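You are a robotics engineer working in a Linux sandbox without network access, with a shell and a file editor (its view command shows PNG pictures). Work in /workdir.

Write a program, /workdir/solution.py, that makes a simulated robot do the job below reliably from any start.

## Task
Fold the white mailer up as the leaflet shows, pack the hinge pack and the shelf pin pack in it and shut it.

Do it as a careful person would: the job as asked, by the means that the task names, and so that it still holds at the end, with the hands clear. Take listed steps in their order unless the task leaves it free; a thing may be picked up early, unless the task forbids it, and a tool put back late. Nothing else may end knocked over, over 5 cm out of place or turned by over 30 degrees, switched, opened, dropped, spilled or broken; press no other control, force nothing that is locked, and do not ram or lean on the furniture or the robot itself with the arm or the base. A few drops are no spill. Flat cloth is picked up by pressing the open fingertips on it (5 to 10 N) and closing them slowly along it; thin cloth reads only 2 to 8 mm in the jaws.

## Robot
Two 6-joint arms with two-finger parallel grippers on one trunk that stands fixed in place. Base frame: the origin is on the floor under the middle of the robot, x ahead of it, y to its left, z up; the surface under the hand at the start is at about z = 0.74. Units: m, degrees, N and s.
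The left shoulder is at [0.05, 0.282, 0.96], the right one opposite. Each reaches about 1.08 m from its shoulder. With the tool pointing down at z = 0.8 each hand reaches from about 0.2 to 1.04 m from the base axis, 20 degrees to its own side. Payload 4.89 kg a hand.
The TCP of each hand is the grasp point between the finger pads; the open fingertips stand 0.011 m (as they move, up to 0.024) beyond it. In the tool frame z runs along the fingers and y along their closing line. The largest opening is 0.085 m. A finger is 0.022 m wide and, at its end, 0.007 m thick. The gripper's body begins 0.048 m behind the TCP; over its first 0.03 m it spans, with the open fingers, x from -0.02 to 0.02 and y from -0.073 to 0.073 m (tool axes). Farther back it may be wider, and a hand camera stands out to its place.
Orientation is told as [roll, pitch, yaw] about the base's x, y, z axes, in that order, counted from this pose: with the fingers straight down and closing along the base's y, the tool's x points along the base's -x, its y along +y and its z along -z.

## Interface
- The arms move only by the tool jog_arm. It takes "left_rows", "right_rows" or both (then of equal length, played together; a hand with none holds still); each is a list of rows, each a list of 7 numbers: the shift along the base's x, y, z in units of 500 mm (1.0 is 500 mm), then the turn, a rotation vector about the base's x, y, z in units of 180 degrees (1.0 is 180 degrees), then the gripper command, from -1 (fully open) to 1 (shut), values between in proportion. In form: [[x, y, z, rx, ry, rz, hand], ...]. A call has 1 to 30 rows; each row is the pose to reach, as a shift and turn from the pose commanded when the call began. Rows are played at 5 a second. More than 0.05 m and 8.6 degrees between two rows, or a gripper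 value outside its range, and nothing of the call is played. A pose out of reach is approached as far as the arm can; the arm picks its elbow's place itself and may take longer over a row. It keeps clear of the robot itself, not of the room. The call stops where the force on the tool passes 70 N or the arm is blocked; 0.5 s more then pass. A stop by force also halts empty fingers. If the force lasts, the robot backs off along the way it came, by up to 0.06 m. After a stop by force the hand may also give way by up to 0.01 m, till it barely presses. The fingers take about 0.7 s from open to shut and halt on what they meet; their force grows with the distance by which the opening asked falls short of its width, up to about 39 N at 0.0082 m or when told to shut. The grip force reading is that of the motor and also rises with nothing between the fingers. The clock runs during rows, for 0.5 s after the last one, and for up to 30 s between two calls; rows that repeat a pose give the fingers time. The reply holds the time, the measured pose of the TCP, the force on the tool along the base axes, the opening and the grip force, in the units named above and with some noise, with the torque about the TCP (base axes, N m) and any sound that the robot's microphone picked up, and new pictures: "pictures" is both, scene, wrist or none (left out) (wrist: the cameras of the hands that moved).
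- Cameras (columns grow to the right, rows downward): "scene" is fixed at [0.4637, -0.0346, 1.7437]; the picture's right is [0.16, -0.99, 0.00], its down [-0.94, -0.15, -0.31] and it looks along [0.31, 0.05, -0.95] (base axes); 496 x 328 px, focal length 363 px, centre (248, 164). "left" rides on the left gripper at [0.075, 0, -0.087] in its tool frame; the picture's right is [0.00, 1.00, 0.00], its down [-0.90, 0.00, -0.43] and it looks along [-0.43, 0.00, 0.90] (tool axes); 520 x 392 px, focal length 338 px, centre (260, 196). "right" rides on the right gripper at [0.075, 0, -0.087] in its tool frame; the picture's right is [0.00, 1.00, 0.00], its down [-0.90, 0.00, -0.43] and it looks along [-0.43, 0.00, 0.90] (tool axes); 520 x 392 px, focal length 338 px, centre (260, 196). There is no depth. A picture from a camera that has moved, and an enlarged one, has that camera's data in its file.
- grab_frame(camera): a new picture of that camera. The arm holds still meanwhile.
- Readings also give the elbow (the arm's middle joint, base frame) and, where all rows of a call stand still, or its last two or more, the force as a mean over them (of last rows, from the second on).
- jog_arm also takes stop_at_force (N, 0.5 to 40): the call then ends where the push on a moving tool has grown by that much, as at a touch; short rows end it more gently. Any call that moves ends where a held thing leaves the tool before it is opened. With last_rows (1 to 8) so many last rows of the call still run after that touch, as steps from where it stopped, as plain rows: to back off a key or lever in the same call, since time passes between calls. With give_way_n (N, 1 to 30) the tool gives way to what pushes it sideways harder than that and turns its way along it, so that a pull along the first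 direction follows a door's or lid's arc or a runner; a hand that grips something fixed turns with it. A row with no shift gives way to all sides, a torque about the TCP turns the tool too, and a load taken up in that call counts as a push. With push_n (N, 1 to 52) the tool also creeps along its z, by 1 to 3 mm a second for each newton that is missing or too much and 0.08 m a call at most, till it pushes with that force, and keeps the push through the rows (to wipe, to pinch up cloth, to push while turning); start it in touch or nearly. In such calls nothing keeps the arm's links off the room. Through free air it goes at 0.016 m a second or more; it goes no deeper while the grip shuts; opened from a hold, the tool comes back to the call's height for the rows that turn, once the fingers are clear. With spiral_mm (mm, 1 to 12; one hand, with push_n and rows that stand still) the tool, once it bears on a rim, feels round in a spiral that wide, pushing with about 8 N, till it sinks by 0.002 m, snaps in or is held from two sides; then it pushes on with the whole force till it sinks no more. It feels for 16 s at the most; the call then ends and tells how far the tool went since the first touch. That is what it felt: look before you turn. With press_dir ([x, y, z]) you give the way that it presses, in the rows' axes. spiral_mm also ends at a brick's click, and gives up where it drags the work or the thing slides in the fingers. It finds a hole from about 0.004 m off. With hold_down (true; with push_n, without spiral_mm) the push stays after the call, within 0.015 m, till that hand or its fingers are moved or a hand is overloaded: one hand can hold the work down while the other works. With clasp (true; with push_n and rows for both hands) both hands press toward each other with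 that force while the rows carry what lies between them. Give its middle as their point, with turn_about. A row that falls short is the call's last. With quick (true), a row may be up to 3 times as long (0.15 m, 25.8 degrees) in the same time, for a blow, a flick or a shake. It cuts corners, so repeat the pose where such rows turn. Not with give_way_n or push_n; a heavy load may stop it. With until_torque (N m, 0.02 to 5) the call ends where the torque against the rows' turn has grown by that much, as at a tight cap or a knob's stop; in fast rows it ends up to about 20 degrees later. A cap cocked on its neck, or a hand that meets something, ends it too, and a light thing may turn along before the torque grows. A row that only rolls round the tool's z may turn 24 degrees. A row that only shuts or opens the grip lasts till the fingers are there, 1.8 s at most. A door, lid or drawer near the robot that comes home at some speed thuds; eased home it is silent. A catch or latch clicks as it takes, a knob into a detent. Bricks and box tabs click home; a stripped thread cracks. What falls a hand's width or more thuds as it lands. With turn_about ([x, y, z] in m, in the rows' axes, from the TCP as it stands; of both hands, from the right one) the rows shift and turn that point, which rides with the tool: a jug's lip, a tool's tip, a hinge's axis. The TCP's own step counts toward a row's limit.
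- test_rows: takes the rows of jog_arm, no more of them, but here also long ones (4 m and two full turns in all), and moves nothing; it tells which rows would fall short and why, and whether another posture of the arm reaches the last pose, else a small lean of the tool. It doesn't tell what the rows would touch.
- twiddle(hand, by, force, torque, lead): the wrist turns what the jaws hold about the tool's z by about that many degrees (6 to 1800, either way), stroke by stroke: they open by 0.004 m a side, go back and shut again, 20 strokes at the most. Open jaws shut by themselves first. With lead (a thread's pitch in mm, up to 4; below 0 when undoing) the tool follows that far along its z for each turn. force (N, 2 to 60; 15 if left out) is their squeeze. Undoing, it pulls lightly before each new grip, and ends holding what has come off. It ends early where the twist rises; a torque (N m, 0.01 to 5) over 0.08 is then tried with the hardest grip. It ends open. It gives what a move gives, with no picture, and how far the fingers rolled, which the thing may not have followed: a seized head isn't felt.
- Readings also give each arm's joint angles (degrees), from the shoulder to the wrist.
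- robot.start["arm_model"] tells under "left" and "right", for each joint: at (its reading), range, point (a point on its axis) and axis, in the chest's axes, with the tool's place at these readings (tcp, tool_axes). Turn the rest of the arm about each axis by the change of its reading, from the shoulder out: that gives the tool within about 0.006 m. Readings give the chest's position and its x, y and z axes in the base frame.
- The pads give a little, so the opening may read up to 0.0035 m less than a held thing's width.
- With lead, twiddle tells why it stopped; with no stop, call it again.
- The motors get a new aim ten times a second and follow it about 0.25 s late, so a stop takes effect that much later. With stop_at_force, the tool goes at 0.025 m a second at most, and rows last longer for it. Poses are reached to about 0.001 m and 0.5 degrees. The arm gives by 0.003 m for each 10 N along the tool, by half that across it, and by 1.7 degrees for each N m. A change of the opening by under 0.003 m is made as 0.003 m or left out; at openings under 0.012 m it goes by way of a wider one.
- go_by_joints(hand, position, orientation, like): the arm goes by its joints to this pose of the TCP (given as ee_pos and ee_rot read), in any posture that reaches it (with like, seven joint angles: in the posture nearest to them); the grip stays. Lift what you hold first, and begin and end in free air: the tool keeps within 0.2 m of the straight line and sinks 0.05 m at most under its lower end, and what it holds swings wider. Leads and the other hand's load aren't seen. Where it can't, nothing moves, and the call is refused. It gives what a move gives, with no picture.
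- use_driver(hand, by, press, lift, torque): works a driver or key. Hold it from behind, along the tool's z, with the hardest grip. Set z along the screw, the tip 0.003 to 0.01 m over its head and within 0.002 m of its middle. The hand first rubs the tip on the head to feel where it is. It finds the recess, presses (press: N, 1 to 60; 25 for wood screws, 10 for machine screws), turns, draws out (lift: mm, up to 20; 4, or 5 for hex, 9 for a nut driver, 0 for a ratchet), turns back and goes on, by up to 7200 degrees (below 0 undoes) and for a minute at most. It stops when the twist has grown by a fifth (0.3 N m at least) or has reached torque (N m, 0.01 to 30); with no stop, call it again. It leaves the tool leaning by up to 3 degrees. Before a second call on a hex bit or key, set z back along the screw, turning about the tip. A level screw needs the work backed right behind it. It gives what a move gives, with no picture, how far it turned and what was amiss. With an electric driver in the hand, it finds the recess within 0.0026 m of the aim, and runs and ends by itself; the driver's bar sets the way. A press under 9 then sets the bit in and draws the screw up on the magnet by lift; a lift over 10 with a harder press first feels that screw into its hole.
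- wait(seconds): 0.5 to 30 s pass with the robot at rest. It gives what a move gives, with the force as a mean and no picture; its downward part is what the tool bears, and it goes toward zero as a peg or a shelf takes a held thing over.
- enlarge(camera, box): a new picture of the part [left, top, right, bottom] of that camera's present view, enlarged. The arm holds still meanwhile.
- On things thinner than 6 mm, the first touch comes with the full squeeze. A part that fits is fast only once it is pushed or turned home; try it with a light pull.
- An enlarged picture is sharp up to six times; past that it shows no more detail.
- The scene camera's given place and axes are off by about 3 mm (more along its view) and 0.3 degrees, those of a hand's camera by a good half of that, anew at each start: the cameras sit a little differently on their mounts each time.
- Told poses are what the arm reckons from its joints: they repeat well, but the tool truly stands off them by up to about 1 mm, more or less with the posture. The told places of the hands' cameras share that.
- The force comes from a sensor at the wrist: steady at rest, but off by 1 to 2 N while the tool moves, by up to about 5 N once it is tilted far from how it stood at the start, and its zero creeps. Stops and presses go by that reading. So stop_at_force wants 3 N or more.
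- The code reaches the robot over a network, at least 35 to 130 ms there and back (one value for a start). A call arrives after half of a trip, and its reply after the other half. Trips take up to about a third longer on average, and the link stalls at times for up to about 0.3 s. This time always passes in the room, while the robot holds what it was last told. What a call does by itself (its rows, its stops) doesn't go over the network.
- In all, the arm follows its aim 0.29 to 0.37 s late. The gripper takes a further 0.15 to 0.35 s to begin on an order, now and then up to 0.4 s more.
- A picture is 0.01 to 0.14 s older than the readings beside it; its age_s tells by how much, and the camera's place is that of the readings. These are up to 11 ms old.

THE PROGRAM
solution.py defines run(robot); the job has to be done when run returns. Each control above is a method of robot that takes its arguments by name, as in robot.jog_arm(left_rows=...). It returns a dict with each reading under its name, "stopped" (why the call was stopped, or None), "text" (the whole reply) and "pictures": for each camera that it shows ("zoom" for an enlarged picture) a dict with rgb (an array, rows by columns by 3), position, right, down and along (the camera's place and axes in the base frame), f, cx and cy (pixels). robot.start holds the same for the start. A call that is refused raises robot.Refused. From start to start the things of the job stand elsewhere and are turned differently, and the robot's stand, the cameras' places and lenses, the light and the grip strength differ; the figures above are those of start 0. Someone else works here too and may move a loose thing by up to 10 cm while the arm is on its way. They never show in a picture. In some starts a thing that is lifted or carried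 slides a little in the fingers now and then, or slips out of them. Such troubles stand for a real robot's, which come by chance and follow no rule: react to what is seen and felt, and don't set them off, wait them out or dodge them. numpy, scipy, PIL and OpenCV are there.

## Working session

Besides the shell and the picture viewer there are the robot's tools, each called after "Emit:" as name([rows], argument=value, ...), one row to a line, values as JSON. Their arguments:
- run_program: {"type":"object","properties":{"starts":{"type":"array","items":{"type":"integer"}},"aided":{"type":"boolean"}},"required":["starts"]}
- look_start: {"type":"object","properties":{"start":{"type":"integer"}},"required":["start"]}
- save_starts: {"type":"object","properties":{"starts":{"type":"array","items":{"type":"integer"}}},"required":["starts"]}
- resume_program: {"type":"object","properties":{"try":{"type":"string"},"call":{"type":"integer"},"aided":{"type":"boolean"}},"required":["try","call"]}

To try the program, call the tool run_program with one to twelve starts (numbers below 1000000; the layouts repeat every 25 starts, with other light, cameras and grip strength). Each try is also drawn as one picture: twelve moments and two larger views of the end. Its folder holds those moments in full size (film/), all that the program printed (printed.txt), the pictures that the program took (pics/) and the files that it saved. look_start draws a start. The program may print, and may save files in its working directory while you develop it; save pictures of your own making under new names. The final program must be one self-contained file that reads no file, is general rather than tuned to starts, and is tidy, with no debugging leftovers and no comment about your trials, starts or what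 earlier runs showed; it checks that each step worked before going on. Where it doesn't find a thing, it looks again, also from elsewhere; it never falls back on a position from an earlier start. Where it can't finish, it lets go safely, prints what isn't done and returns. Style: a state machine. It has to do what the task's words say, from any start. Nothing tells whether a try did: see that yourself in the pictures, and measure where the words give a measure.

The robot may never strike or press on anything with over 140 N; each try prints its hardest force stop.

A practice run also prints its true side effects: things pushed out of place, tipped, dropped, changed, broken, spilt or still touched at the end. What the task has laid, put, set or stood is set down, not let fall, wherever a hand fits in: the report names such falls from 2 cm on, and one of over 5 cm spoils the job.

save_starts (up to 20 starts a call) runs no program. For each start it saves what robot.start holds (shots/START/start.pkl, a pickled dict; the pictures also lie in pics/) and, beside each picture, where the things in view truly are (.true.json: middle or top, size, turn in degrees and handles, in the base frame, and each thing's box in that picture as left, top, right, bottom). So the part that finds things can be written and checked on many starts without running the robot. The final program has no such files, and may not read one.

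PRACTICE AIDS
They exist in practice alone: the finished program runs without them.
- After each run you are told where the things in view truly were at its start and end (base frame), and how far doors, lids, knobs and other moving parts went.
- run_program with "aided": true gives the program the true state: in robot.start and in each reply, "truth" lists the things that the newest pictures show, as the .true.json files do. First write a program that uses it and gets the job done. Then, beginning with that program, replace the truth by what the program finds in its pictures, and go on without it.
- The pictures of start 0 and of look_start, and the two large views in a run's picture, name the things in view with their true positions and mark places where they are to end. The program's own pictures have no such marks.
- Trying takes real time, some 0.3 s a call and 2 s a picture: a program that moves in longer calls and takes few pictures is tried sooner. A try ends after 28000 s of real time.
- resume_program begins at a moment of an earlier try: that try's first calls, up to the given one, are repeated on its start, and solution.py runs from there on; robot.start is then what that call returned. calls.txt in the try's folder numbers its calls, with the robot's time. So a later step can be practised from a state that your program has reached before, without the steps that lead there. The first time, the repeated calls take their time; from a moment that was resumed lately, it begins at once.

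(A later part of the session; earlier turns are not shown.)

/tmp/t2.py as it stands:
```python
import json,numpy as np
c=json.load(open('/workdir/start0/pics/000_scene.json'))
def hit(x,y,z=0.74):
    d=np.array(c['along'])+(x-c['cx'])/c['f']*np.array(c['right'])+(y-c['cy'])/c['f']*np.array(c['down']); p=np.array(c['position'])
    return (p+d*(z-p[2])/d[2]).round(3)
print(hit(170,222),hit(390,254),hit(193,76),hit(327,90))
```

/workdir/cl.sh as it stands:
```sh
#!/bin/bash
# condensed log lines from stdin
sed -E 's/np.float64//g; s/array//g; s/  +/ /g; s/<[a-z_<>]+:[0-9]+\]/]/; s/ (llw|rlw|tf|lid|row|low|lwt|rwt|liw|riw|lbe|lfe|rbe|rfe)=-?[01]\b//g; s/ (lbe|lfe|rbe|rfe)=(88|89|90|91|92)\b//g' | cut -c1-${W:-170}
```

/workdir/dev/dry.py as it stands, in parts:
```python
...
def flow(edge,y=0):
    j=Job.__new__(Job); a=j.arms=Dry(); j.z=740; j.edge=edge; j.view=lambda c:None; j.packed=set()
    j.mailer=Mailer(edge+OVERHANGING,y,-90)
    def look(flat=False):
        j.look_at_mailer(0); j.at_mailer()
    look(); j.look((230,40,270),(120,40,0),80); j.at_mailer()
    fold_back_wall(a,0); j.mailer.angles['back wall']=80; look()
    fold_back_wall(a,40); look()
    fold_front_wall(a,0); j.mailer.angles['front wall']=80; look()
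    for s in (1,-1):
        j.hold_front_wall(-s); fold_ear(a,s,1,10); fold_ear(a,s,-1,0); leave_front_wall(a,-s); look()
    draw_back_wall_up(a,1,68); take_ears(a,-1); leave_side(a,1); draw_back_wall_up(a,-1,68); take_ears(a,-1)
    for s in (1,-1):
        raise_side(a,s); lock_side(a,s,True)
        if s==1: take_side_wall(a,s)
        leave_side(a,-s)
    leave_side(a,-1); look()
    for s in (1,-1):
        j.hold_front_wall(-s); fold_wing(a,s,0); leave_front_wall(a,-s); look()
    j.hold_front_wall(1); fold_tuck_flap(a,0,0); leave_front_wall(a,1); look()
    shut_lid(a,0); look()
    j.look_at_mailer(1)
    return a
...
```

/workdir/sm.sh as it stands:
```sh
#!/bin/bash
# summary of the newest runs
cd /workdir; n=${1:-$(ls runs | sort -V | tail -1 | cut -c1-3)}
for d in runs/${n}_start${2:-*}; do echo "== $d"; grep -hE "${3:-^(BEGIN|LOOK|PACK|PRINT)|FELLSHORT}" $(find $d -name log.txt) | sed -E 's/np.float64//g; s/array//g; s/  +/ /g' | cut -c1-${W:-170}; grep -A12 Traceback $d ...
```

```bash
cd /workdir && sed -i 's/lock_side(a,s,True)/lock_side(a,s)/' dev/dry.py; ./sm.sh 059 24 | tail -32; L=$(find runs/059_start24 -name log.txt); grep -n "BEGIN" $L | tail -16
```

```text
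LOOK [16, 17] 0.97/403 err [-0.9 -1.6 0.6] guess [-10. -11. 3.] 
BEGIN sliding the blank to the edge call 59
LOOK [18, 19] 1.00/398 err [-0.4 -0.9 -0.4] guess [ 2. 5. -1.] 
BEGIN raising the back wall call 69
LOOK [22, 23] 0.98/484 err [-1.1 -0.6 0.4] guess [-0.1 -2.1 -0.4] bw=80/79 
BEGIN sliding the blank to the edge call 82
LOOK [24, 25] 0.98/481 err [-0.1 -1.1 0.1] guess [-3.9 -2.1 0. ] 
BEGIN raising the front wall call 89
LOOK [26, 27] 0.97/574 err [-0.8 -0.8 -0.1] guess [-3.1 0.9 1.1] fw=86/88 lfe=-19/-20 rfe=-18/-20 
BEGIN folding the right ears in call 100
LOOK [28, 29] 0.97/587 err [-0.4 -1.6 0.3] guess [-1. -1.8 -0.1] rfe=90/92 rbe=89/88 
BEGIN folding the left ears in call 116
LOOK [30, 31] 0.93/583 err [-0.2 -1.5 0.4] guess [0. 0.4 0.3] lfe=90/-79 lbe=92/92 
BEGIN folding the side walls call 132
LOOK [32, 33] 0.89/512 err [-1.3 -0.8 0.4] guess [-11.2 -0.5 0.4] bw=89/89 fw=87/88 lfe=90/-79 row=88/90 rwt=90/83 riw=90/96 low=88/88 lwt=90/85 
BEGIN packing the hinge pack call 169
PACK hinge 34 (([-1.3, 0.5]), -0.0, 18.0) ([0.61, 0.385, 0.749], -180.0, 0)
PACK hinge 35 (([-1.1, 0.9]), 0.0, 18.0) ([0.61, 0.385, 0.749], -180.0, 0)
LOOK [36, 37] 0.90/520 err [-1.9 -0.3 0.1] guess [-1.3 -0.8 0.4] lfe=90/-79 rwt=90/83 riw=90/96 lwt=90/85 
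BEGIN packing the shelf pin pack call 188
PACK shelf 38 (([0.6, 0. ]), 0.2, 18.0) ([0.609, -0.385, 0.749], -180.0, 0)
PACK shelf 39 (([0.1, 0.5]), -0.1, 18.0) ([0.609, -0.385, 0.749], -180.0, 0)
LOOK [40, 41] 0.91/533 err [-1.5 -0.5 0.3] guess [-1.9 -0.3 0.1] lfe=90/-79 rwt=90/83 riw=90/96 lwt=90/85 
BEGIN folding the right lid wing call 207
LOOK [42, 43] 0.93/549 err [-1.3 -1.3 0. ] guess [-1. -1.5 -0.7] lfe=90/-78 rwt=90/83 riw=90/96 lwt=90/85 rlw=95/95 
BEGIN folding the left lid wing call 219
LOOK [44, 45] 0.93/550 err [-0.7 -0.8 -0.3] guess [-1. -0.3 0. ] lfe=90/-78 rwt=90/83 riw=90/96 lwt=90/85 llw=97/97 
BEGIN folding the tuck flap call 231
LOOK [46, 47] 0.94/584 err [-1.1 -0.3 0.7] guess [-1. 0.2 0.7] lfe=90/-78 rwt=90/84 riw=90/96 lwt=90/85 tf=63/60 
BEGIN shutting the lid call 245
LOOK [48, 49] 0.85/543 err [-1.1 1.4 0.1] guess [6.9 0.7 0.7] lid=93/91 lfe=90/-78 rwt=90/84 riw=90/96 lwt=90/85 tf=84/88 
PRINT The mailer is folded, packed and shut.
41:BEGIN sliding the blank to the edge call 38
48:BEGIN sliding the blank to the edge call 45
55:BEGIN sliding the blank to the edge call 52
62:BEGIN sliding the blank to the edge call 59
70:BEGIN raising the back wall call 69
83:BEGIN sliding the blank to the edge call 82
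90:BEGIN raising the front wall call 89
101:BEGIN folding the right ears in call 100
117:BEGIN folding the left ears in call 116
133:BEGIN folding the side walls call 132
170:BEGIN packing the hinge pack call 169
189:BEGIN packing the shelf pin pack call 188
208:BEGIN folding the right lid wing call 207
220:BEGIN folding the left lid wing call 219
232:BEGIN folding the tuck flap call 231
246:BEGIN shutting the lid call 245
```

View /workdir/runs/059_start24/film.png

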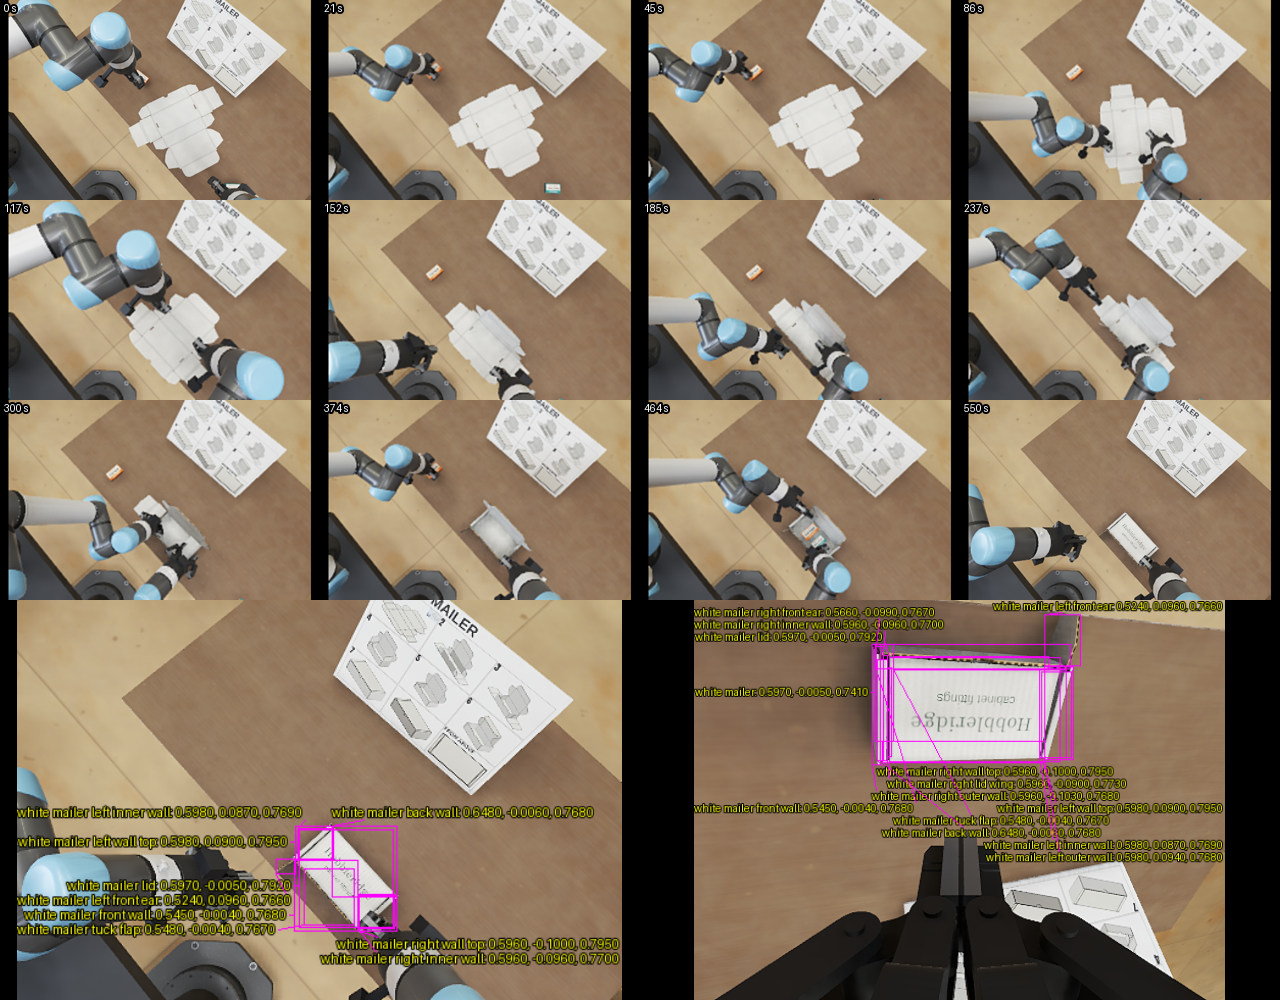

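```bash
cd /workdir && L=$(find runs/059_start24 -name log.txt); sed -n 90,170p $L | W=200 ./cl.sh; grep -h "LOOK.*fw=.*lfe" runs/059_start*/*/log.txt runs/059_start*/log.txt 2>/dev/null | cut -c1-200
```

```text
BEGIN raising the front wall call 89
[90 165s fold_front_wall:766] l:-45.3,-129.5,69.1 F 0.5,-1.1,1.2 w0.0 g23 r:39.1,15.6,57.7 F 0.4,0.2,-0.7 w0.0 g23 | bw=78 fw=1 @-1,0,1 y-90
[91 166s hold_down:702] r:29.3,20.3,6.6 F 0.6,-0.1,-0.7 w0.0 g23 | bw=76 fw=1 @-1,0,1 y-90
[92 168s hold_down:703] r:29.5,20.3,3.0 F 1.6,-5.8,20.7 w0.0 g22 | bw=75 fw=1 @-1,1,1 y-90
[93 170s fold_front_wall:768] l:-27.1,-92.5,-29.1 F -4.1,-10.4,0.8 w0.0 g18 r:29.6,23.3,2.6 F 1.3,1.6,20.9 w0.0 g22 | bw=75 fw=4 @-1,4,1 y-91
[94 175s fold_front_wall:770] l:-25.2,-23.5,25.3 F 1.4,-5.7,19.1 w0.0 g22 r:29.7,23.4,2.6 F 0.0,2.5,22.6 w0.0 g22 | bw=74 fw=146 lfe=-25 rfe=-25 @-1,4,1 y-91
[95 182s fold_front_wall:771] l:-25.4,-22.3,22.9 F 2.1,-1.9,11.9 w0.0 g23 r:29.6,23.4,2.7 F -0.1,2.1,22.5 w0.0 g22 | bw=74 fw=150 lfe=-43 rfe=-43 @-1,4,1 y-91
[96 184s fold_front_wall:773] l:-26.4,-82.4,67.2 F 1.2,-0.7,0.8 w0.0 g22 r:29.6,23.4,2.7 F 0.4,1.8,22.8 w0.0 g22 | bw=74 fw=88 lfe=-20 rfe=-20 @-1,4,1 y-91
[97 185s lift_off:708] r:39.1,20.2,11.5 F 0.0,0.3,-1.4 w0.0 g23 | bw=74 fw=88 lfe=-20 rfe=-20 @1,3,1 y-91
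[98 188s raise_hands:1028] l:-94.5,-136.2,287.1 F 0.3,-0.4,0.6 w0.0 g22 r:91.2,-33.0,286.0 F 0.6,-0.6,-0.3 w0.0 g22 | bw=74 fw=88 lfe=-20 rfe=-20 @1,3,1 y-91
LOOK [26, 27] 0.97/574 err [-0.8 -0.8 -0.1] guess [-3.1 0.9 1.1] fw=86/88 lfe=-19/-20 rfe=-18/-20 
BEGIN folding the right ears in call 100
[101 192s take_front_wall:781] l:-45.2,-54.3,69.3 F 1.1,0.3,0.3 w32.0 g0 r:170.4,-19.8,150.7 F 0.6,0.9,-1.2 w0.0 g23 | bw=74 fw=88 lfe=-20 rfe=-20 @-1,1,1 y-91
[102 195s take_front_wall:782] l:-29.7,-53.2,24.9 F 0.4,-0.3,0.4 w32.0 g0 | bw=74 fw=88 lfe=-20 rfe=-20 @-1,1,1 y-91
[103 197s take_front_wall:785] l:-30.4,-51.0,25.1 F 0.9,-0.4,0.3 w2.9 g23 | bw=74 fw=90 lfe=-20 rfe=-20 @-1,2,2 y-91
[104 199s take_front_wall:789] l:-29.8,-50.6,24.9 F -0.1,-2.0,5.9 w2.9 g23 r:170.5,-20.1,151.0 F 0.5,0.3,-1.4 w0.0 g23 | bw=74 fw=90 lfe=-20 rfe=-20 @-1,2,1 y-91
[105 201s fold_ear:809] r:125.8,73.6,12.0 F 0.8,0.9,-1.8 w0.0 g23 | bw=74 fw=90 lfe=-20 rbe=2 rfe=-20 @-1,2,2 y-91
[106 204s fold_ear:810] r:65.4,35.7,22.7 F 1.2,-0.1,-1.3 w0.0 g23 | bw=73 fw=90 lfe=-20 rbe=157 rfe=-20 @-2,2,2 y-91
[107 207s fold_ear:811] | bw=72 fw=90 lfe=-20 rbe=156 rfe=-20 @-2,2,1 y-91
[108 209s fold_ear:813] r:185.2,0.1,60.5 F 0.4,0.7,-1.5 w0.0 g22 | bw=71 fw=90 lfe=-20 rfe=-20 @-1,2,2 y-91
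[109 212s fold_ear:809] r:118.7,-78.9,17.5 F 0.3,0.4,-1.4 w0.0 g22 | bw=71 fw=90 lfe=-20 rfe=-20 @-2,2,2 y-91
[110 215s fold_ear:810] r:65.7,-29.7,18.3 F 1.0,1.2,-1.2 w0.0 g23 | bw=71 fw=90 lfe=-20 rfe=165 @-2,1,2 y-91
[111 218s fold_ear:811] | bw=71 fw=90 lfe=-20 rfe=164 @-1,1,1 y-91
[112 220s fold_ear:813] r:185.5,-0.1,60.8 F 0.2,0.6,-1.6 w0.0 g22 | bw=71 fw=90 lfe=-20 @-2,2,2 y-91
[113 223s leave_front_wall:794] l:-110.0,-51.2,109.0 F 0.9,-0.3,0.1 w0.0 g23 | lfe=-20 @-2,1,1 y-91
[114 228s raise_hands:1028] l:-94.5,-136.7,286.9 F 0.2,-0.4,1.1 w0.0 g22 r:91.0,-33.8,286.2 F 0.7,-0.2,-0.4 w0.0 g23 | bw=71 fw=88 lfe=-20 @-2,1,1 y-91
LOOK [28, 29] 0.97/587 err [-0.4 -1.6 0.3] guess [-1. -1.8 -0.1]/92/88 
BEGIN folding the left ears in call 116
[117 232s take_front_wall:781] l:-170.7,-19.8,148.7 F 1.2,-0.6,0.2 w0.0 g23 r:45.3,-54.2,70.7 F 0.4,0.1,-0.8 w32.4 g0 | bw=71 fw=88 lfe=-20 @-2,0,1 y-91
[118 234s take_front_wall:782] r:30.0,-52.7,26.4 F 0.6,0.0,-0.9 w32.4 g0 | bw=71 fw=88 lfe=-20 @-2,0,1 y-91
[119 237s take_front_wall:785] r:29.8,-51.5,26.6 F 0.5,-0.3,-0.3 w2.9 g23 | bw=71 fw=90 lfe=-20 @-2,0,2 y-91
[120 238s take_front_wall:789] l:-169.9,-19.9,148.9 F 1.7,-0.6,0.8 w0.0 g22 r:30.5,-51.0,26.5 F 1.4,-0.9,4.3 w2.9 g24 | bw=71 fw=90 lfe=-20 @-1,1,1 y-91
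[121 240s fold_ear:809] l:-126.2,74.7,9.9 F 1.2,-0.5,0.6 w0.0 g23 | bw=71 fw=90 lbe=2 lfe=-20 @-1,1,2 y-91
[122 244s fold_ear:810] l:-65.2,37.3,22.4 F 0.4,-1.2,0.7 w0.0 g23 | bw=72 fw=90 lbe=162 lfe=-20 @-1,2,1 y-91
[123 246s fold_ear:811] | bw=72 fw=90 lbe=162 lfe=-20 @-1,1,1 y-91
[124 249s fold_ear:813] l:-185.6,-0.0,59.1 F 1.8,-0.4,0.3 w0.0 g23 | bw=72 fw=90 lfe=-20 @-2,-0,2 y-91
[125 251s fold_ear:809] l:-120.2,-81.8,16.6 F -3.4,-6.5,1.2 w0.0 g22 r:32.5,-48.9,26.5 F 4.2,6.4,1.0 w5.6 g26 | bw=72 fw=91 lfe=-65 @8,7,2 y-99
[126 254s fold_ear:810] l:-64.1,-33.0,16.5 F 1.8,-8.3,2.2 w0.0 g22 r:30.3,-47.9,26.7 F 0.0,8.0,0.5 w20.3 g27 | bw=72 fw=93 lfe=-140 @31,13,2 y-124
[127 257s fold_ear:811] l:-64.1,-33.1,16.5 F 2.2,-8.7,2.0 w0.0 g22 r:30.4,-47.9,26.7 F 0.4,7.7,0.6 w20.3 g27 | bw=72 fw=93 lfe=-140 @31,13,2 y-124
[128 260s fold_ear:813] l:-185.4,0.0,59.2 F 1.5,-1.1,0.0 w0.0 g23 | bw=70 fw=90 lfe=-79 rbe=87 @0,-0,2 y-91
[129 264s leave_front_wall:794] r:110.3,-51.6,109.9 F 0.0,0.0,-1.0 w0.0 g22 | lfe=-79 rbe=87 @0,-0,1 y-91
[130 268s raise_hands:1028] l:-94.4,-136.4,287.2 F -0.1,-0.7,1.4 w0.0 g23 r:91.3,-33.5,285.8 F 0.7,-0.8,-1.0 w0.0 g23 | bw=70 fw=88 lfe=-79 rbe=87 @0,-0,1 y-91
LOOK [30, 31] 0.93/583 err [-0.2 -1.5 0.4] guess [0. 0.4 0.3]/-79/92 
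BEGIN folding the side walls call 132
[133 272s draw_back_wall_up:830] r:95.3,28.6,28.9 F 0.6,-0.7,0.5 w25.9 g0 | bw=70 fw=88 rbe=87 @-1,0,1 y-91
[134 274s pinch:822] r:95.2,28.8,28.4 F 0.6,-0.3,0.0 w2.9 g23 | bw=70 fw=88 @-0,1,2 y-91
[135 277s draw_back_wall_up:832] r:95.1,21.5,20.4 F 1.6,-0.6,1.3 w2.9 g23 | bw=88 fw=88 lfe=-79 @-1,3,2 y-92
[136 281s take_ears:838] l:-95.3,9.3,11.1 F -0.8,-0.7,1.6 w25.6 g0 | lfe=-79 @-2,3,2 y-92
[137 283s pinch:822] l:-95.3,9.5,10.7 F -0.3,-0.8,1.6 w2.9 g22 | lfe=-79 @-2,3,2 y-92
[138 287s leave_side:914] r:155.2,-8.4,115.9 F 1.1,-1.0,1.0 w0.0 g22 | bw=88 fw=88 lfe=-79 @-1,3,2 y-92
[139 290s raise_side:869] l:-97.7,9.2,14.1 F -0.4,-0.6,1.7 w3.2 g24 r:240.6,-5.0,14.4 F 0.6,0.9,-1.5 w0.0 g23 | bw=89 fw=88 lfe=-79 low=7 lwt=2 @-4,5,22 y-91 tilt10
[140 291s raise_side:871] r:188.1,-5.1,14.1 F 1.2,0.6,-1.5 w0.0 g22 | bw=89 fw=88 lfe=-79 low=7 lwt=2 @-4,5,21 y-91 tilt10
[141 292s raise_side:872] l:-95.8,9.4,11.7 F -0.9,-0.4,1.8 w3.2 g23 r:187.9,-5.1,27.7 F 0.9,0.1,-2.3 w0.0 g23 | bw=88 fw=88 lfe=-79 riw=8 row=15 rwt=9 @-2,5,6 y-91 tilt2
[142 295s raise_side:873] r:89.1,-5.1,92.9 F 1.9,-0.1,-1.1 w0.0 g22 | lbe=93 lfe=-79 riw=7 row=90 rwt=9 @-4,4,4 y-92 tilt1
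[143 297s raise_side:874] r:57.9,15.0,72.5 F 3.4,-2.1,3.6 w0.0 g22 | fw=88 lfe=-79 riw=11 row=90 rwt=69 @-1,8,2 y-89
[144 300s raise_side:876] r:83.9,14.9,71.7 F 2.1,-1.4,3.3 w52.7 g0 | lfe=-79 riw=9 row=86 rwt=76 @0,7,2 y-90
[145 302s raise_side:877] r:84.2,19.5,47.8 F 3.0,-1.4,4.1 w52.4 g0 | lfe=-79 riw=14 row=88 rwt=99 @1,9,2 y-88
[146 304s lock_side:891] r:84.2,25.7,25.1 F 6.7,-0.3,12.7 w39.2 g3 | fw=88 lfe=-79 riw=44 row=90 rwt=99 @0,11,2 y-88
[147 307s lock_side:894] r:94.7,25.2,25.1 F 4.7,-3.8,2.1 w10.1 g16 | lfe=-79 riw=109 row=90 rwt=71 @-1,10,2 y-89
[148 311s lock_side:896] r:95.0,25.8,16.4 F 3.9,-3.3,2.2 w10.1 g15 | lfe=-79 riw=97 row=90 rwt=83 @-1,10,2 y-89 tilt1 HEARD click
[149 313s lock_side:897] r:94.4,26.4,16.8 F 2.5,-1.3,2.1 w20.0 g0 | lfe=-79 riw=96 row=90 rwt=83 @0,9,2 y-89
[150 315s lock_side:898] r:94.5,25.8,24.7 F 2.4,-1.0,1.7 w25.9 g0 | lfe=-79 riw=96 row=90 rwt=83 @0,9,2 y-89
[151 318s take_side_wall:906] r:95.1,14.9,24.9 F 4.3,-2.9,2.2 w9.5 g28 | lfe=-79 riw=97 row=90 rwt=83 @-1,8,2 y-90
[152 320s leave_side:914] l:-155.6,-21.0,106.4 F -0.2,-0.7,1.2 w0.0 g22 | bw=88 fw=88 lfe=-79 riw=97 row=90 rwt=84 @-2,10,2 y-90
[153 324s raise_side:869] l:-239.4,-5.4,13.8 F 1.5,-1.1,0.1 w0.0 g22 r:100.0,15.4,27.3 F 2.1,-1.0,1.0 w9.5 g28 | bw=88 fw=88 riw=97 row=90 rwt=83 @1,11,22 y-91 tilt11
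[154 325s raise_side:871] l:-188.5,-5.7,14.3 F -3.7,-0.4,1.2 w0.0 g21 | bw=88 fw=88 low=2 lwt=2 riw=97 row=90 rwt=83 @3,11,21 y-91 tilt10
[155 326s raise_side:872] l:-187.0,-5.6,26.8 F 0.9,-0.9,-0.9 w0.0 g22 r:94.9,15.7,24.6 F 3.2,-0.9,2.1 w9.5 g28 | bw=88 fw=88 liw=7 low=17 lwt=8 riw=97 row=90 rwt=84 @-2,11,4 y-91 tilt2
[156 328s raise_side:873] l:-88.8,-5.7,93.2 F -1.4,-0.6,0.1 w0.0 g22 | lfe=-79 liw=9 low=90 lwt=11 riw=97 row=90 rwt=84 @-1,11,4 y-91 tilt1
[157 331s raise_side:874] l:-58.0,14.2,72.4 F -1.5,-1.1,3.5 w0.0 g22 | fw=88 liw=11 low=90 lwt=69 riw=97 row=90 rwt=83 @-1,11,2 y-91
[158 334s raise_side:876] l:-84.1,13.9,71.4 F 0.1,-1.3,2.9 w52.7 g0 | lfe=-79 liw=9 low=87 lwt=75 riw=97 row=90 rwt=83 @-2,11,2 y-91
[159 336s raise_side:877] l:-83.8,18.6,47.8 F 0.1,-0.3,3.5 w52.7 g0 | lfe=-79 liw=18 low=87 lwt=96 riw=97 row=90 rwt=83 @-1,11,2 y-91
[160 338s lock_side:891] l:-83.4,25.2,23.6 F -2.9,-0.7,10.1 w37.6 g2 | lfe=-79 liw=45 low=90 lwt=99 riw=97 row=90 rwt=83 @-1,11,1 y-91
[161 341s lock_side:894] l:-95.4,25.2,25.9 F -2.8,-0.8,1.1 w9.2 g16 | lfe=-79 liw=109 low=90 lwt=72 riw=97 row=90 rwt=83 @-1,11,2 y-91
[162 345s lock_side:896] l:-95.2,25.1,16.0 F -4.1,-0.1,1.6 w9.5 g17 | lfe=-79 liw=95 low=90 lwt=86 riw=97 row=90 rwt=83 @-1,11,2 y-91 HEARD click
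[163 347s lock_side:897] l:-94.8,25.1,16.5 F -0.6,-0.5,2.2 w19.6 g0 | lfe=-79 liw=94 low=89 lwt=85 riw=97 row=90 rwt=83 @-1,11,2 y-91
[164 349s lock_side:898] l:-94.8,24.8,24.4 F -0.4,-1.0,0.9 w25.6 g0 | lfe=-79 liw=94 low=89 lwt=85 riw=97 row=90 rwt=83 @-1,11,2 y-91
[165 352s leave_side:914] r:154.8,-15.1,119.5 F 2.3,-1.4,1.8 w0.0 g20 | bw=89 fw=88 lfe=-79 liw=94 low=89 lwt=85 rwt=83 @-1,11,1 y-91
[166 354s leave_side:914] l:-154.2,-4.7,119.5 F -0.6,-0.9,1.3 w0.0 g22 | lfe=-79 liw=94 low=89 lwt=85 riw=96 row=90 rwt=83 @-1,11,1 y-91
[167 357s raise_hands:1028] l:-94.5,-136.4,288.1 F -0.2,-0.4,0.8 w0.0 g23 r:90.5,-33.5,285.7 F 0.8,-0.4,-0.1 w0.0 g20 | fw=88 lfe=-79 lwt=85 riw=96 row=90 rwt=83 @-1,11,1 y-91
LOOK [32, 33] 0.89/512 err [-1.3 -0.8 0.4] guess [-11.2 -0.5 0.4] bw=89/89 fw=87/88/-79 row=88/90 rwt=90/83 riw=90/96 low=88/88 lwt=90/85 
BEGIN packing the hinge pack call 169
LOOK [31, 32] 0.98/538 err [-1.1 -0.6 -0.4] guess [-2.9  1.3  0.4] fw=85/86 lfe=-14/-14 rfe=-14/-14 
LOOK [30, 31] 0.97/573 err [0.5 0.5 0.1] guess [-1.3  2.6  1.4] fw=86/87 lfe=-16/-17 rfe=-16/-17 
LOOK [26, 27] 0.97/574 err [-0.8 -0.8 -0.1] guess [-3.1  0.9  1.1] fw=86/88 lfe=-19/-20 rfe=-18/-20 
LOOK [32, 33] 0.89/512 err [-1.3 -0.8  0.4] guess [-11.2  -0.5   0.4] bw=89/89 fw=87/88 lfe=90/-79 row=88/90 rwt=90/83 riw=90/96 low=88/88 lwt=90/85 
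LOOK [30, 31] 0.98/575 err [-0.4  0.1  0.6] guess [-2.2  1.9  1.8] fw=86/87 lfe=-15/-16 rfe=-15/-16 
```

```bash
cd /workdir && for s in 14 9 12; do L=$(find runs/059_start$s -name log.txt); echo == $s; grep -E "lock_side:89[146]|fold_front_wall:77[01]" $L | W=200 ./cl.sh; done; grep -A14 -i "trace" runs/059_start12/printed.txt | head; ./sm.sh 059 12 | head -8
```

```text
== 14
[108 205s fold_front_wall:770] l:-24.4,-22.7,28.3 F 1.4,-3.9,16.7 w0.0 g35 r:29.5,23.2,3.2 F -0.3,1.4,22.8 w0.0 g34 | bw=74 fw=146 lfe=-22 rfe=-22 @-0,2,1 y-90
[109 212s fold_front_wall:771] l:-24.5,-21.6,26.2 F 2.1,0.4,11.8 w0.0 g36 r:29.5,23.2,3.2 F -0.3,1.2,23.0 w0.0 g33 | bw=74 fw=149 lfe=-36 rfe=-36 @-0,2,1 y-90
[160 334s lock_side:891] r:83.3,25.8,25.0 F 0.9,0.4,9.1 w38.1 g1 | riw=46 row=90 rwt=99 @0,5,2 y-89
[161 336s lock_side:894] r:94.8,26.0,25.6 F 1.0,-1.3,0.1 w9.2 g30 | riw=110 row=90 rwt=70 @0,4,2 y-89
[162 341s lock_side:896] r:94.5,26.0,17.6 F 0.8,-0.8,3.2 w9.7 g22 | riw=86 row=90 rwt=95 @-1,4,2 y-89 HEARD click
[174 367s lock_side:891] l:-83.0,25.9,24.7 F -0.0,-2.3,5.5 w36.5 g2 | liw=45 low=90 lwt=99 riw=87 row=90 rwt=93 @-1,3,1 y-90
[175 370s lock_side:894] l:-95.5,26.0,25.2 F -0.2,-0.7,-1.4 w9.2 g28 | liw=110 low=90 lwt=70 riw=87 row=90 rwt=93 @0,3,2 y-90
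[176 374s lock_side:896] l:-95.5,25.8,17.2 F 0.4,-0.1,-0.3 w9.7 g20 | liw=86 low=90 lwt=94 riw=87 row=90 rwt=93 @0,3,2 y-90 HEARD click
== 9
[98 191s fold_front_wall:770] l:-25.0,-23.4,27.2 F 0.9,-5.6,16.3 w0.0 g34 r:30.8,21.2,3.1 F -1.3,-0.1,20.6 w0.0 g33 | bw=75 fw=145 lfe=-21 rfe=-21 @-0,3,1 y-92
[99 198s fold_front_wall:771] l:-24.6,-22.0,25.2 F 1.8,-1.2,12.0 w0.0 g34 r:30.8,21.1,3.1 F -1.3,-0.7,20.8 w0.0 g33 | bw=75 fw=148 lfe=-35 rfe=-35 @-0,3,1 y-92
[150 320s lock_side:891] r:82.5,25.5,24.3 F 5.3,-0.0,7.3 w38.0 g2 | riw=45 row=90 rwt=99 @-1,7,2 y-90
[151 323s lock_side:894] r:94.1,26.0,25.5 F 5.5,-0.0,-2.9 w9.7 g26 | riw=110 row=90 rwt=70 @-1,7,2 y-90
[152 327s lock_side:896] r:94.1,25.8,16.0 F 4.9,0.6,-1.6 w9.7 g22 | riw=86 row=90 rwt=94 @-1,7,2 y-90 HEARD click
[164 354s lock_side:891] l:-83.2,25.2,24.3 F -2.3,0.1,11.1 w37.6 g2 | liw=45 low=90 lwt=99 riw=88 row=90 rwt=92 @-1,6,2 y-91
[165 356s lock_side:894] l:-95.7,25.6,25.3 F -3.1,0.3,0.9 w9.1 g27 r:94.8,14.9,24.6 F 6.4,1.4,-2.6 w9.7 g42 | liw=110 low=90 lwt=71 riw=88 row=90 rwt=92 @-1,6,2 y-91
[166 361s lock_side:896] l:-95.7,26.1,15.9 F -2.6,0.2,1.9 w9.7 g22 | liw=86 low=90 lwt=94 riw=88 row=90 rwt=92 @-1,6,2 y-91 HEARD click
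== 12
[106 195s fold_front_wall:770] l:-25.6,-22.6,28.3 F -2.2,-4.3,16.5 w0.0 g28 r:29.9,22.0,3.1 F 1.9,3.1,21.1 w0.0 g28 | bw=75 fw=145 lfe=-20 rfe=-20 @-1,4,1 y-89
[107 202s fold_front_wall:771] l:-25.9,-21.5,26.6 F -1.1,-0.3,13.2 w0.0 g28 r:29.9,22.0,3.1 F 1.9,2.7,21.6 w0.0 g28 | bw=75 fw=148 lfe=-31 rfe=-31 @-1,4,1 y-89
[158 325s lock_side:891] r:84.0,25.6,24.1 F 3.3,-1.2,4.1 w37.7 g1 | riw=48 row=89 rwt=98 @0,4,2 y-86
[159 328s lock_side:894] r:93.9,26.4,25.4 F 2.4,-0.6,-2.2 w9.6 g23 | riw=108 row=90 rwt=72 @0,4,2 y-86
[160 332s lock_side:896] r:94.7,26.6,16.6 F 2.1,-0.5,-1.6 w9.6 g19 | riw=86 row=90 rwt=95 @0,4,2 y-86 HEARD click
[172 359s lock_side:891] l:-83.4,26.2,24.7 F -2.8,-3.2,6.9 w38.3 g2 | liw=47 low=89 lwt=98 riw=88 row=90 rwt=93 @0,4,2 y-87
[173 361s lock_side:894] l:-95.0,25.8,25.4 F -1.6,-1.8,0.4 w9.3 g23 | liw=109 low=90 lwt=71 riw=88 row=90 rwt=93 @-0,3,2 y-87
[174 366s lock_side:896] l:-95.0,26.2,17.0 F -2.2,-2.3,1.5 w9.6 g19 | liw=86 low=90 lwt=94 riw=88 row=90 rwt=93 @-0,3,2 y-87 HEARD click
== runs/059_start12
BEGIN finding the mailer and the table call 0
PRINT In "survey", the edge of the table is not seen.
BEGIN finding the mailer and the table call 2
PACK hinge 5 (([-2.5, -1.1]), 0.6, 18.0) ([0.834, 0.224, 0.749], 30.0, 0)
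PACK shelf 5 none ([0.883, -0.341, 0.749], -64.0, 0)
PACK shelf 6 (([-0.4, 1.8]), -0.4, 18.0) ([0.883, -0.341, 0.749], -64.0, 0)
BEGIN moving the hinge pack aside call 10
```

```bash
cd /workdir && cat dev/t1.py; echo ------; cat dev/t2.py; echo -----; cat dev/lk.py; echo ----; cat dev/dry.py; echo ----; cat xs.sh; nproc
```

```text
exec(open('/workdir/dev/lk.py').read())
import time
for run in ('053_start14','056_start14'):
    for L in looks(run):
        vs,g,t=load(run,L); t0=time.time()
        d=L['doubtful']+(['left front ear','right front ear'] if 'front wall' in L['doubtful'] and run[2]=='3' else [])
        m=recognise(vs,g,d,set(L['fixed']))
        if m is None: print(run,L['views'],None); continue
        e,n=agreement(vs,m)
        print(run,L['views'],f'{n/e:.2f}',f'{time.time()-t0:.1f}s',V(m.x-t.x,m.y-t.y,m.yaw-t.yaw).round(1),*[f'{k}={m.get(k):.0f}/{t.get(k):.0f}' for k in t.angles if abs(m.get(k)-t.get(k))>4])
------
exec(open('/workdir/dev/lk.py').read())
import sys,os
from multiprocessing import Pool
def one(a):
    run,L=a; vs,g,t=load(run,L)
    m=recognise(vs,g,L['doubtful'],set(L['fixed']))
    if m is None: return f"{run} {L['views']} None"
    e,n=agreement(vs,m); d=V(m.x-t.x,m.y-t.y,wrap(m.yaw-t.yaw))
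    bad=[f'{k}={m.get(k):.0f}/{t.get(k):.0f}' for k in t.angles if abs(m.get(k)-t.get(k))>6 and k in L['fresh']]
    if bad or n/e<0.88 or abs(d).max()>2.5: return f"{run} {L['views']} {n/e:.2f} {d.round(1)} {bad}"
jobs=[(os.path.basename(r),L) for p in sys.argv[1:] for r in sorted(glob.glob('/workdir/runs/'+p+'_*')) if os.path.exists(r+'/looks.txt') for L in looks(os.path.basename(r)) if L['guess'][4]]
with Pool(4) as p:
    for r in p.imap(one,jobs):
        if r: print(r)
print(len(jobs))
-----
exec(open('/workdir/dev/vt.py').read())
def looks(run):
    return [eval(l) for l in open(f'/workdir/runs/{run}/looks.txt')]
def load(run,L):
    vs=[]
    for k in L['views']:
        d=rec(run,k); v=View(d['camera'],d['picture'],d['grippers'],np.float32(L['colours'][d['camera']])); v.d=d
        v.remount(V(*L['mounts'].get(d['camera'],[0]*6))); vs.append(v)
    return vs,Mailer(*L['guess']),Mailer(*L['true'])
def find(run,k):
    return [L for L in looks(run) if k in L['views']][0]
----
"""dry run of the fold motions: reach per call"""
import sys
for f in ('a_geo','b_vision','c_arms','d_folds','e_job'): exec(compile(open(f'/workdir/src/{f}.py').read(),f,'exec'))
np.set_printoptions(precision=0,suppress=True,linewidth=200)
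def ik(s,tcp,R):
    s=-s; o=V(60,420*s,960)
    P5=tcp-R[:,2]*242; d=P5-o; r=np.hypot(*d[:2])
    az=np.arctan2(d[1],d[0])+s*np.arcsin(min(1,133.3/r))
    f=V(np.cos(az),np.sin(az),0); n=V(-f[1],f[0],0)
    c=np.cross(R[:,2],n); sing=np.degrees(np.arcsin(min(1,np.linalg.norm(c)))); a5=c/np.linalg.norm(c)
    P4=P5-99.7*a5; e=P4-o; D=np.hypot(e@f,e[2])
    j7=np.degrees(np.arctan2(np.cross(-a5,R[:,0])@-R[:,2],-a5@R[:,0]))
    return D,sing,j7,P4
class Dry(Arms):
    def __init__(self):
        self.origin,self.axes=V(0,0,TABLE_Z),RZ(-90); self.clicks=0; self.fake=None
        self.aim={s:(V(600,-250*s,1000),TOOL_AT_ZERO,0) for s in SIDES}; self.rec=[]
    def measured(self,s): return self.aim[s][:2]
    def opening(self,s):
        return {'take_front_wall':3,'pinch':3,'take_side_wall':9,'lock_side':9,'fold_tuck_flap':3}.get(sys._getframe(1).f_code.co_name,self.aim[s][2])
    def wait(self,t): pass
    def move_both(self,ways,speed=220,**o):
        f=sys._getframe(1)
        while f.f_code.co_name in('move','hold_down','lift_off'): f=f.f_back
        self.clicks+=1
        for s,w in ways.items():
            p=self.path(s,w,speed); k=[ik(s,*q[:2]) for q in p]
            i=int(np.argmax([x[0] for x in k]))
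            self.rec.append((f'{f.f_code.co_name}:{f.f_lineno}',s,k[i][0],min(x[0] for x in k),min(x[1] for x in k),max(abs(x[2]) for x in k),self.local(*p[i])[0],p))
            self.aim[s]=p[-1]
def flow(edge,y=0):
    j=Job.__new__(Job); a=j.arms=Dry(); j.z=740; j.edge=edge; j.view=lambda c:None; j.packed=set()
    j.mailer=Mailer(edge+OVERHANGING,y,-90)
    def look(flat=False):
        j.look_at_mailer(0); j.at_mailer()
    look(); j.look((230,40,270),(120,40,0),80); j.at_mailer()
    fold_back_wall(a,0); j.mailer.angles['back wall']=80; look()
    fold_back_wall(a,40); look()
    fold_front_wall(a,0); j.mailer.angles['front wall']=80; look()
    for s in (1,-1):
        j.hold_front_wall(-s); fold_ear(a,s,1,10); fold_ear(a,s,-1,0); leave_front_wall(a,-s); look()
    draw_back_wall_up(a,1,68); take_ears(a,-1); leave_side(a,1); draw_back_wall_up(a,-1,68); take_ears(a,-1)
    for s in (1,-1):
        raise_side(a,s); lock_side(a,s)
        if s==1: take_side_wall(a,s)
        leave_side(a,-s)
    leave_side(a,-1); look()
    for s in (1,-1):
        j.hold_front_wall(-s); fold_wing(a,s,0); leave_front_wall(a,-s); look()
    j.hold_front_wall(1); fold_tuck_flap(a,0,0); leave_front_wall(a,1); look()
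    shut_lid(a,0); look()
    j.look_at_mailer(1)
    return a
if __name__=='__main__':
    for edge,y in ((700,0),(700,25),(700,-25),(500,0)):
        print('edge',edge,y); seen=set()
        for w,s,D,Dm,sing,j7,tip,_ in flow(edge,y).rec:
            if (D>790 or Dm<250 or sing<15 or j7>165) and (w,s,round(D)) not in seen: seen.add((w,s,round(D))); print(f'  {w} {SIDES[s]} D={D:.0f} Dmin={Dm:.0f} sing={sing:.0f} j7={j7:.0f} at',tip)
----
#!/bin/bash
# xs.sh statefile first last
cd /workdir; (echo "STATE=$(cat $1)"; echo "FIRST='$2'; LAST='$3'"; cat dev/x1.py) > dev/x.py; ./mk.sh x
2
```

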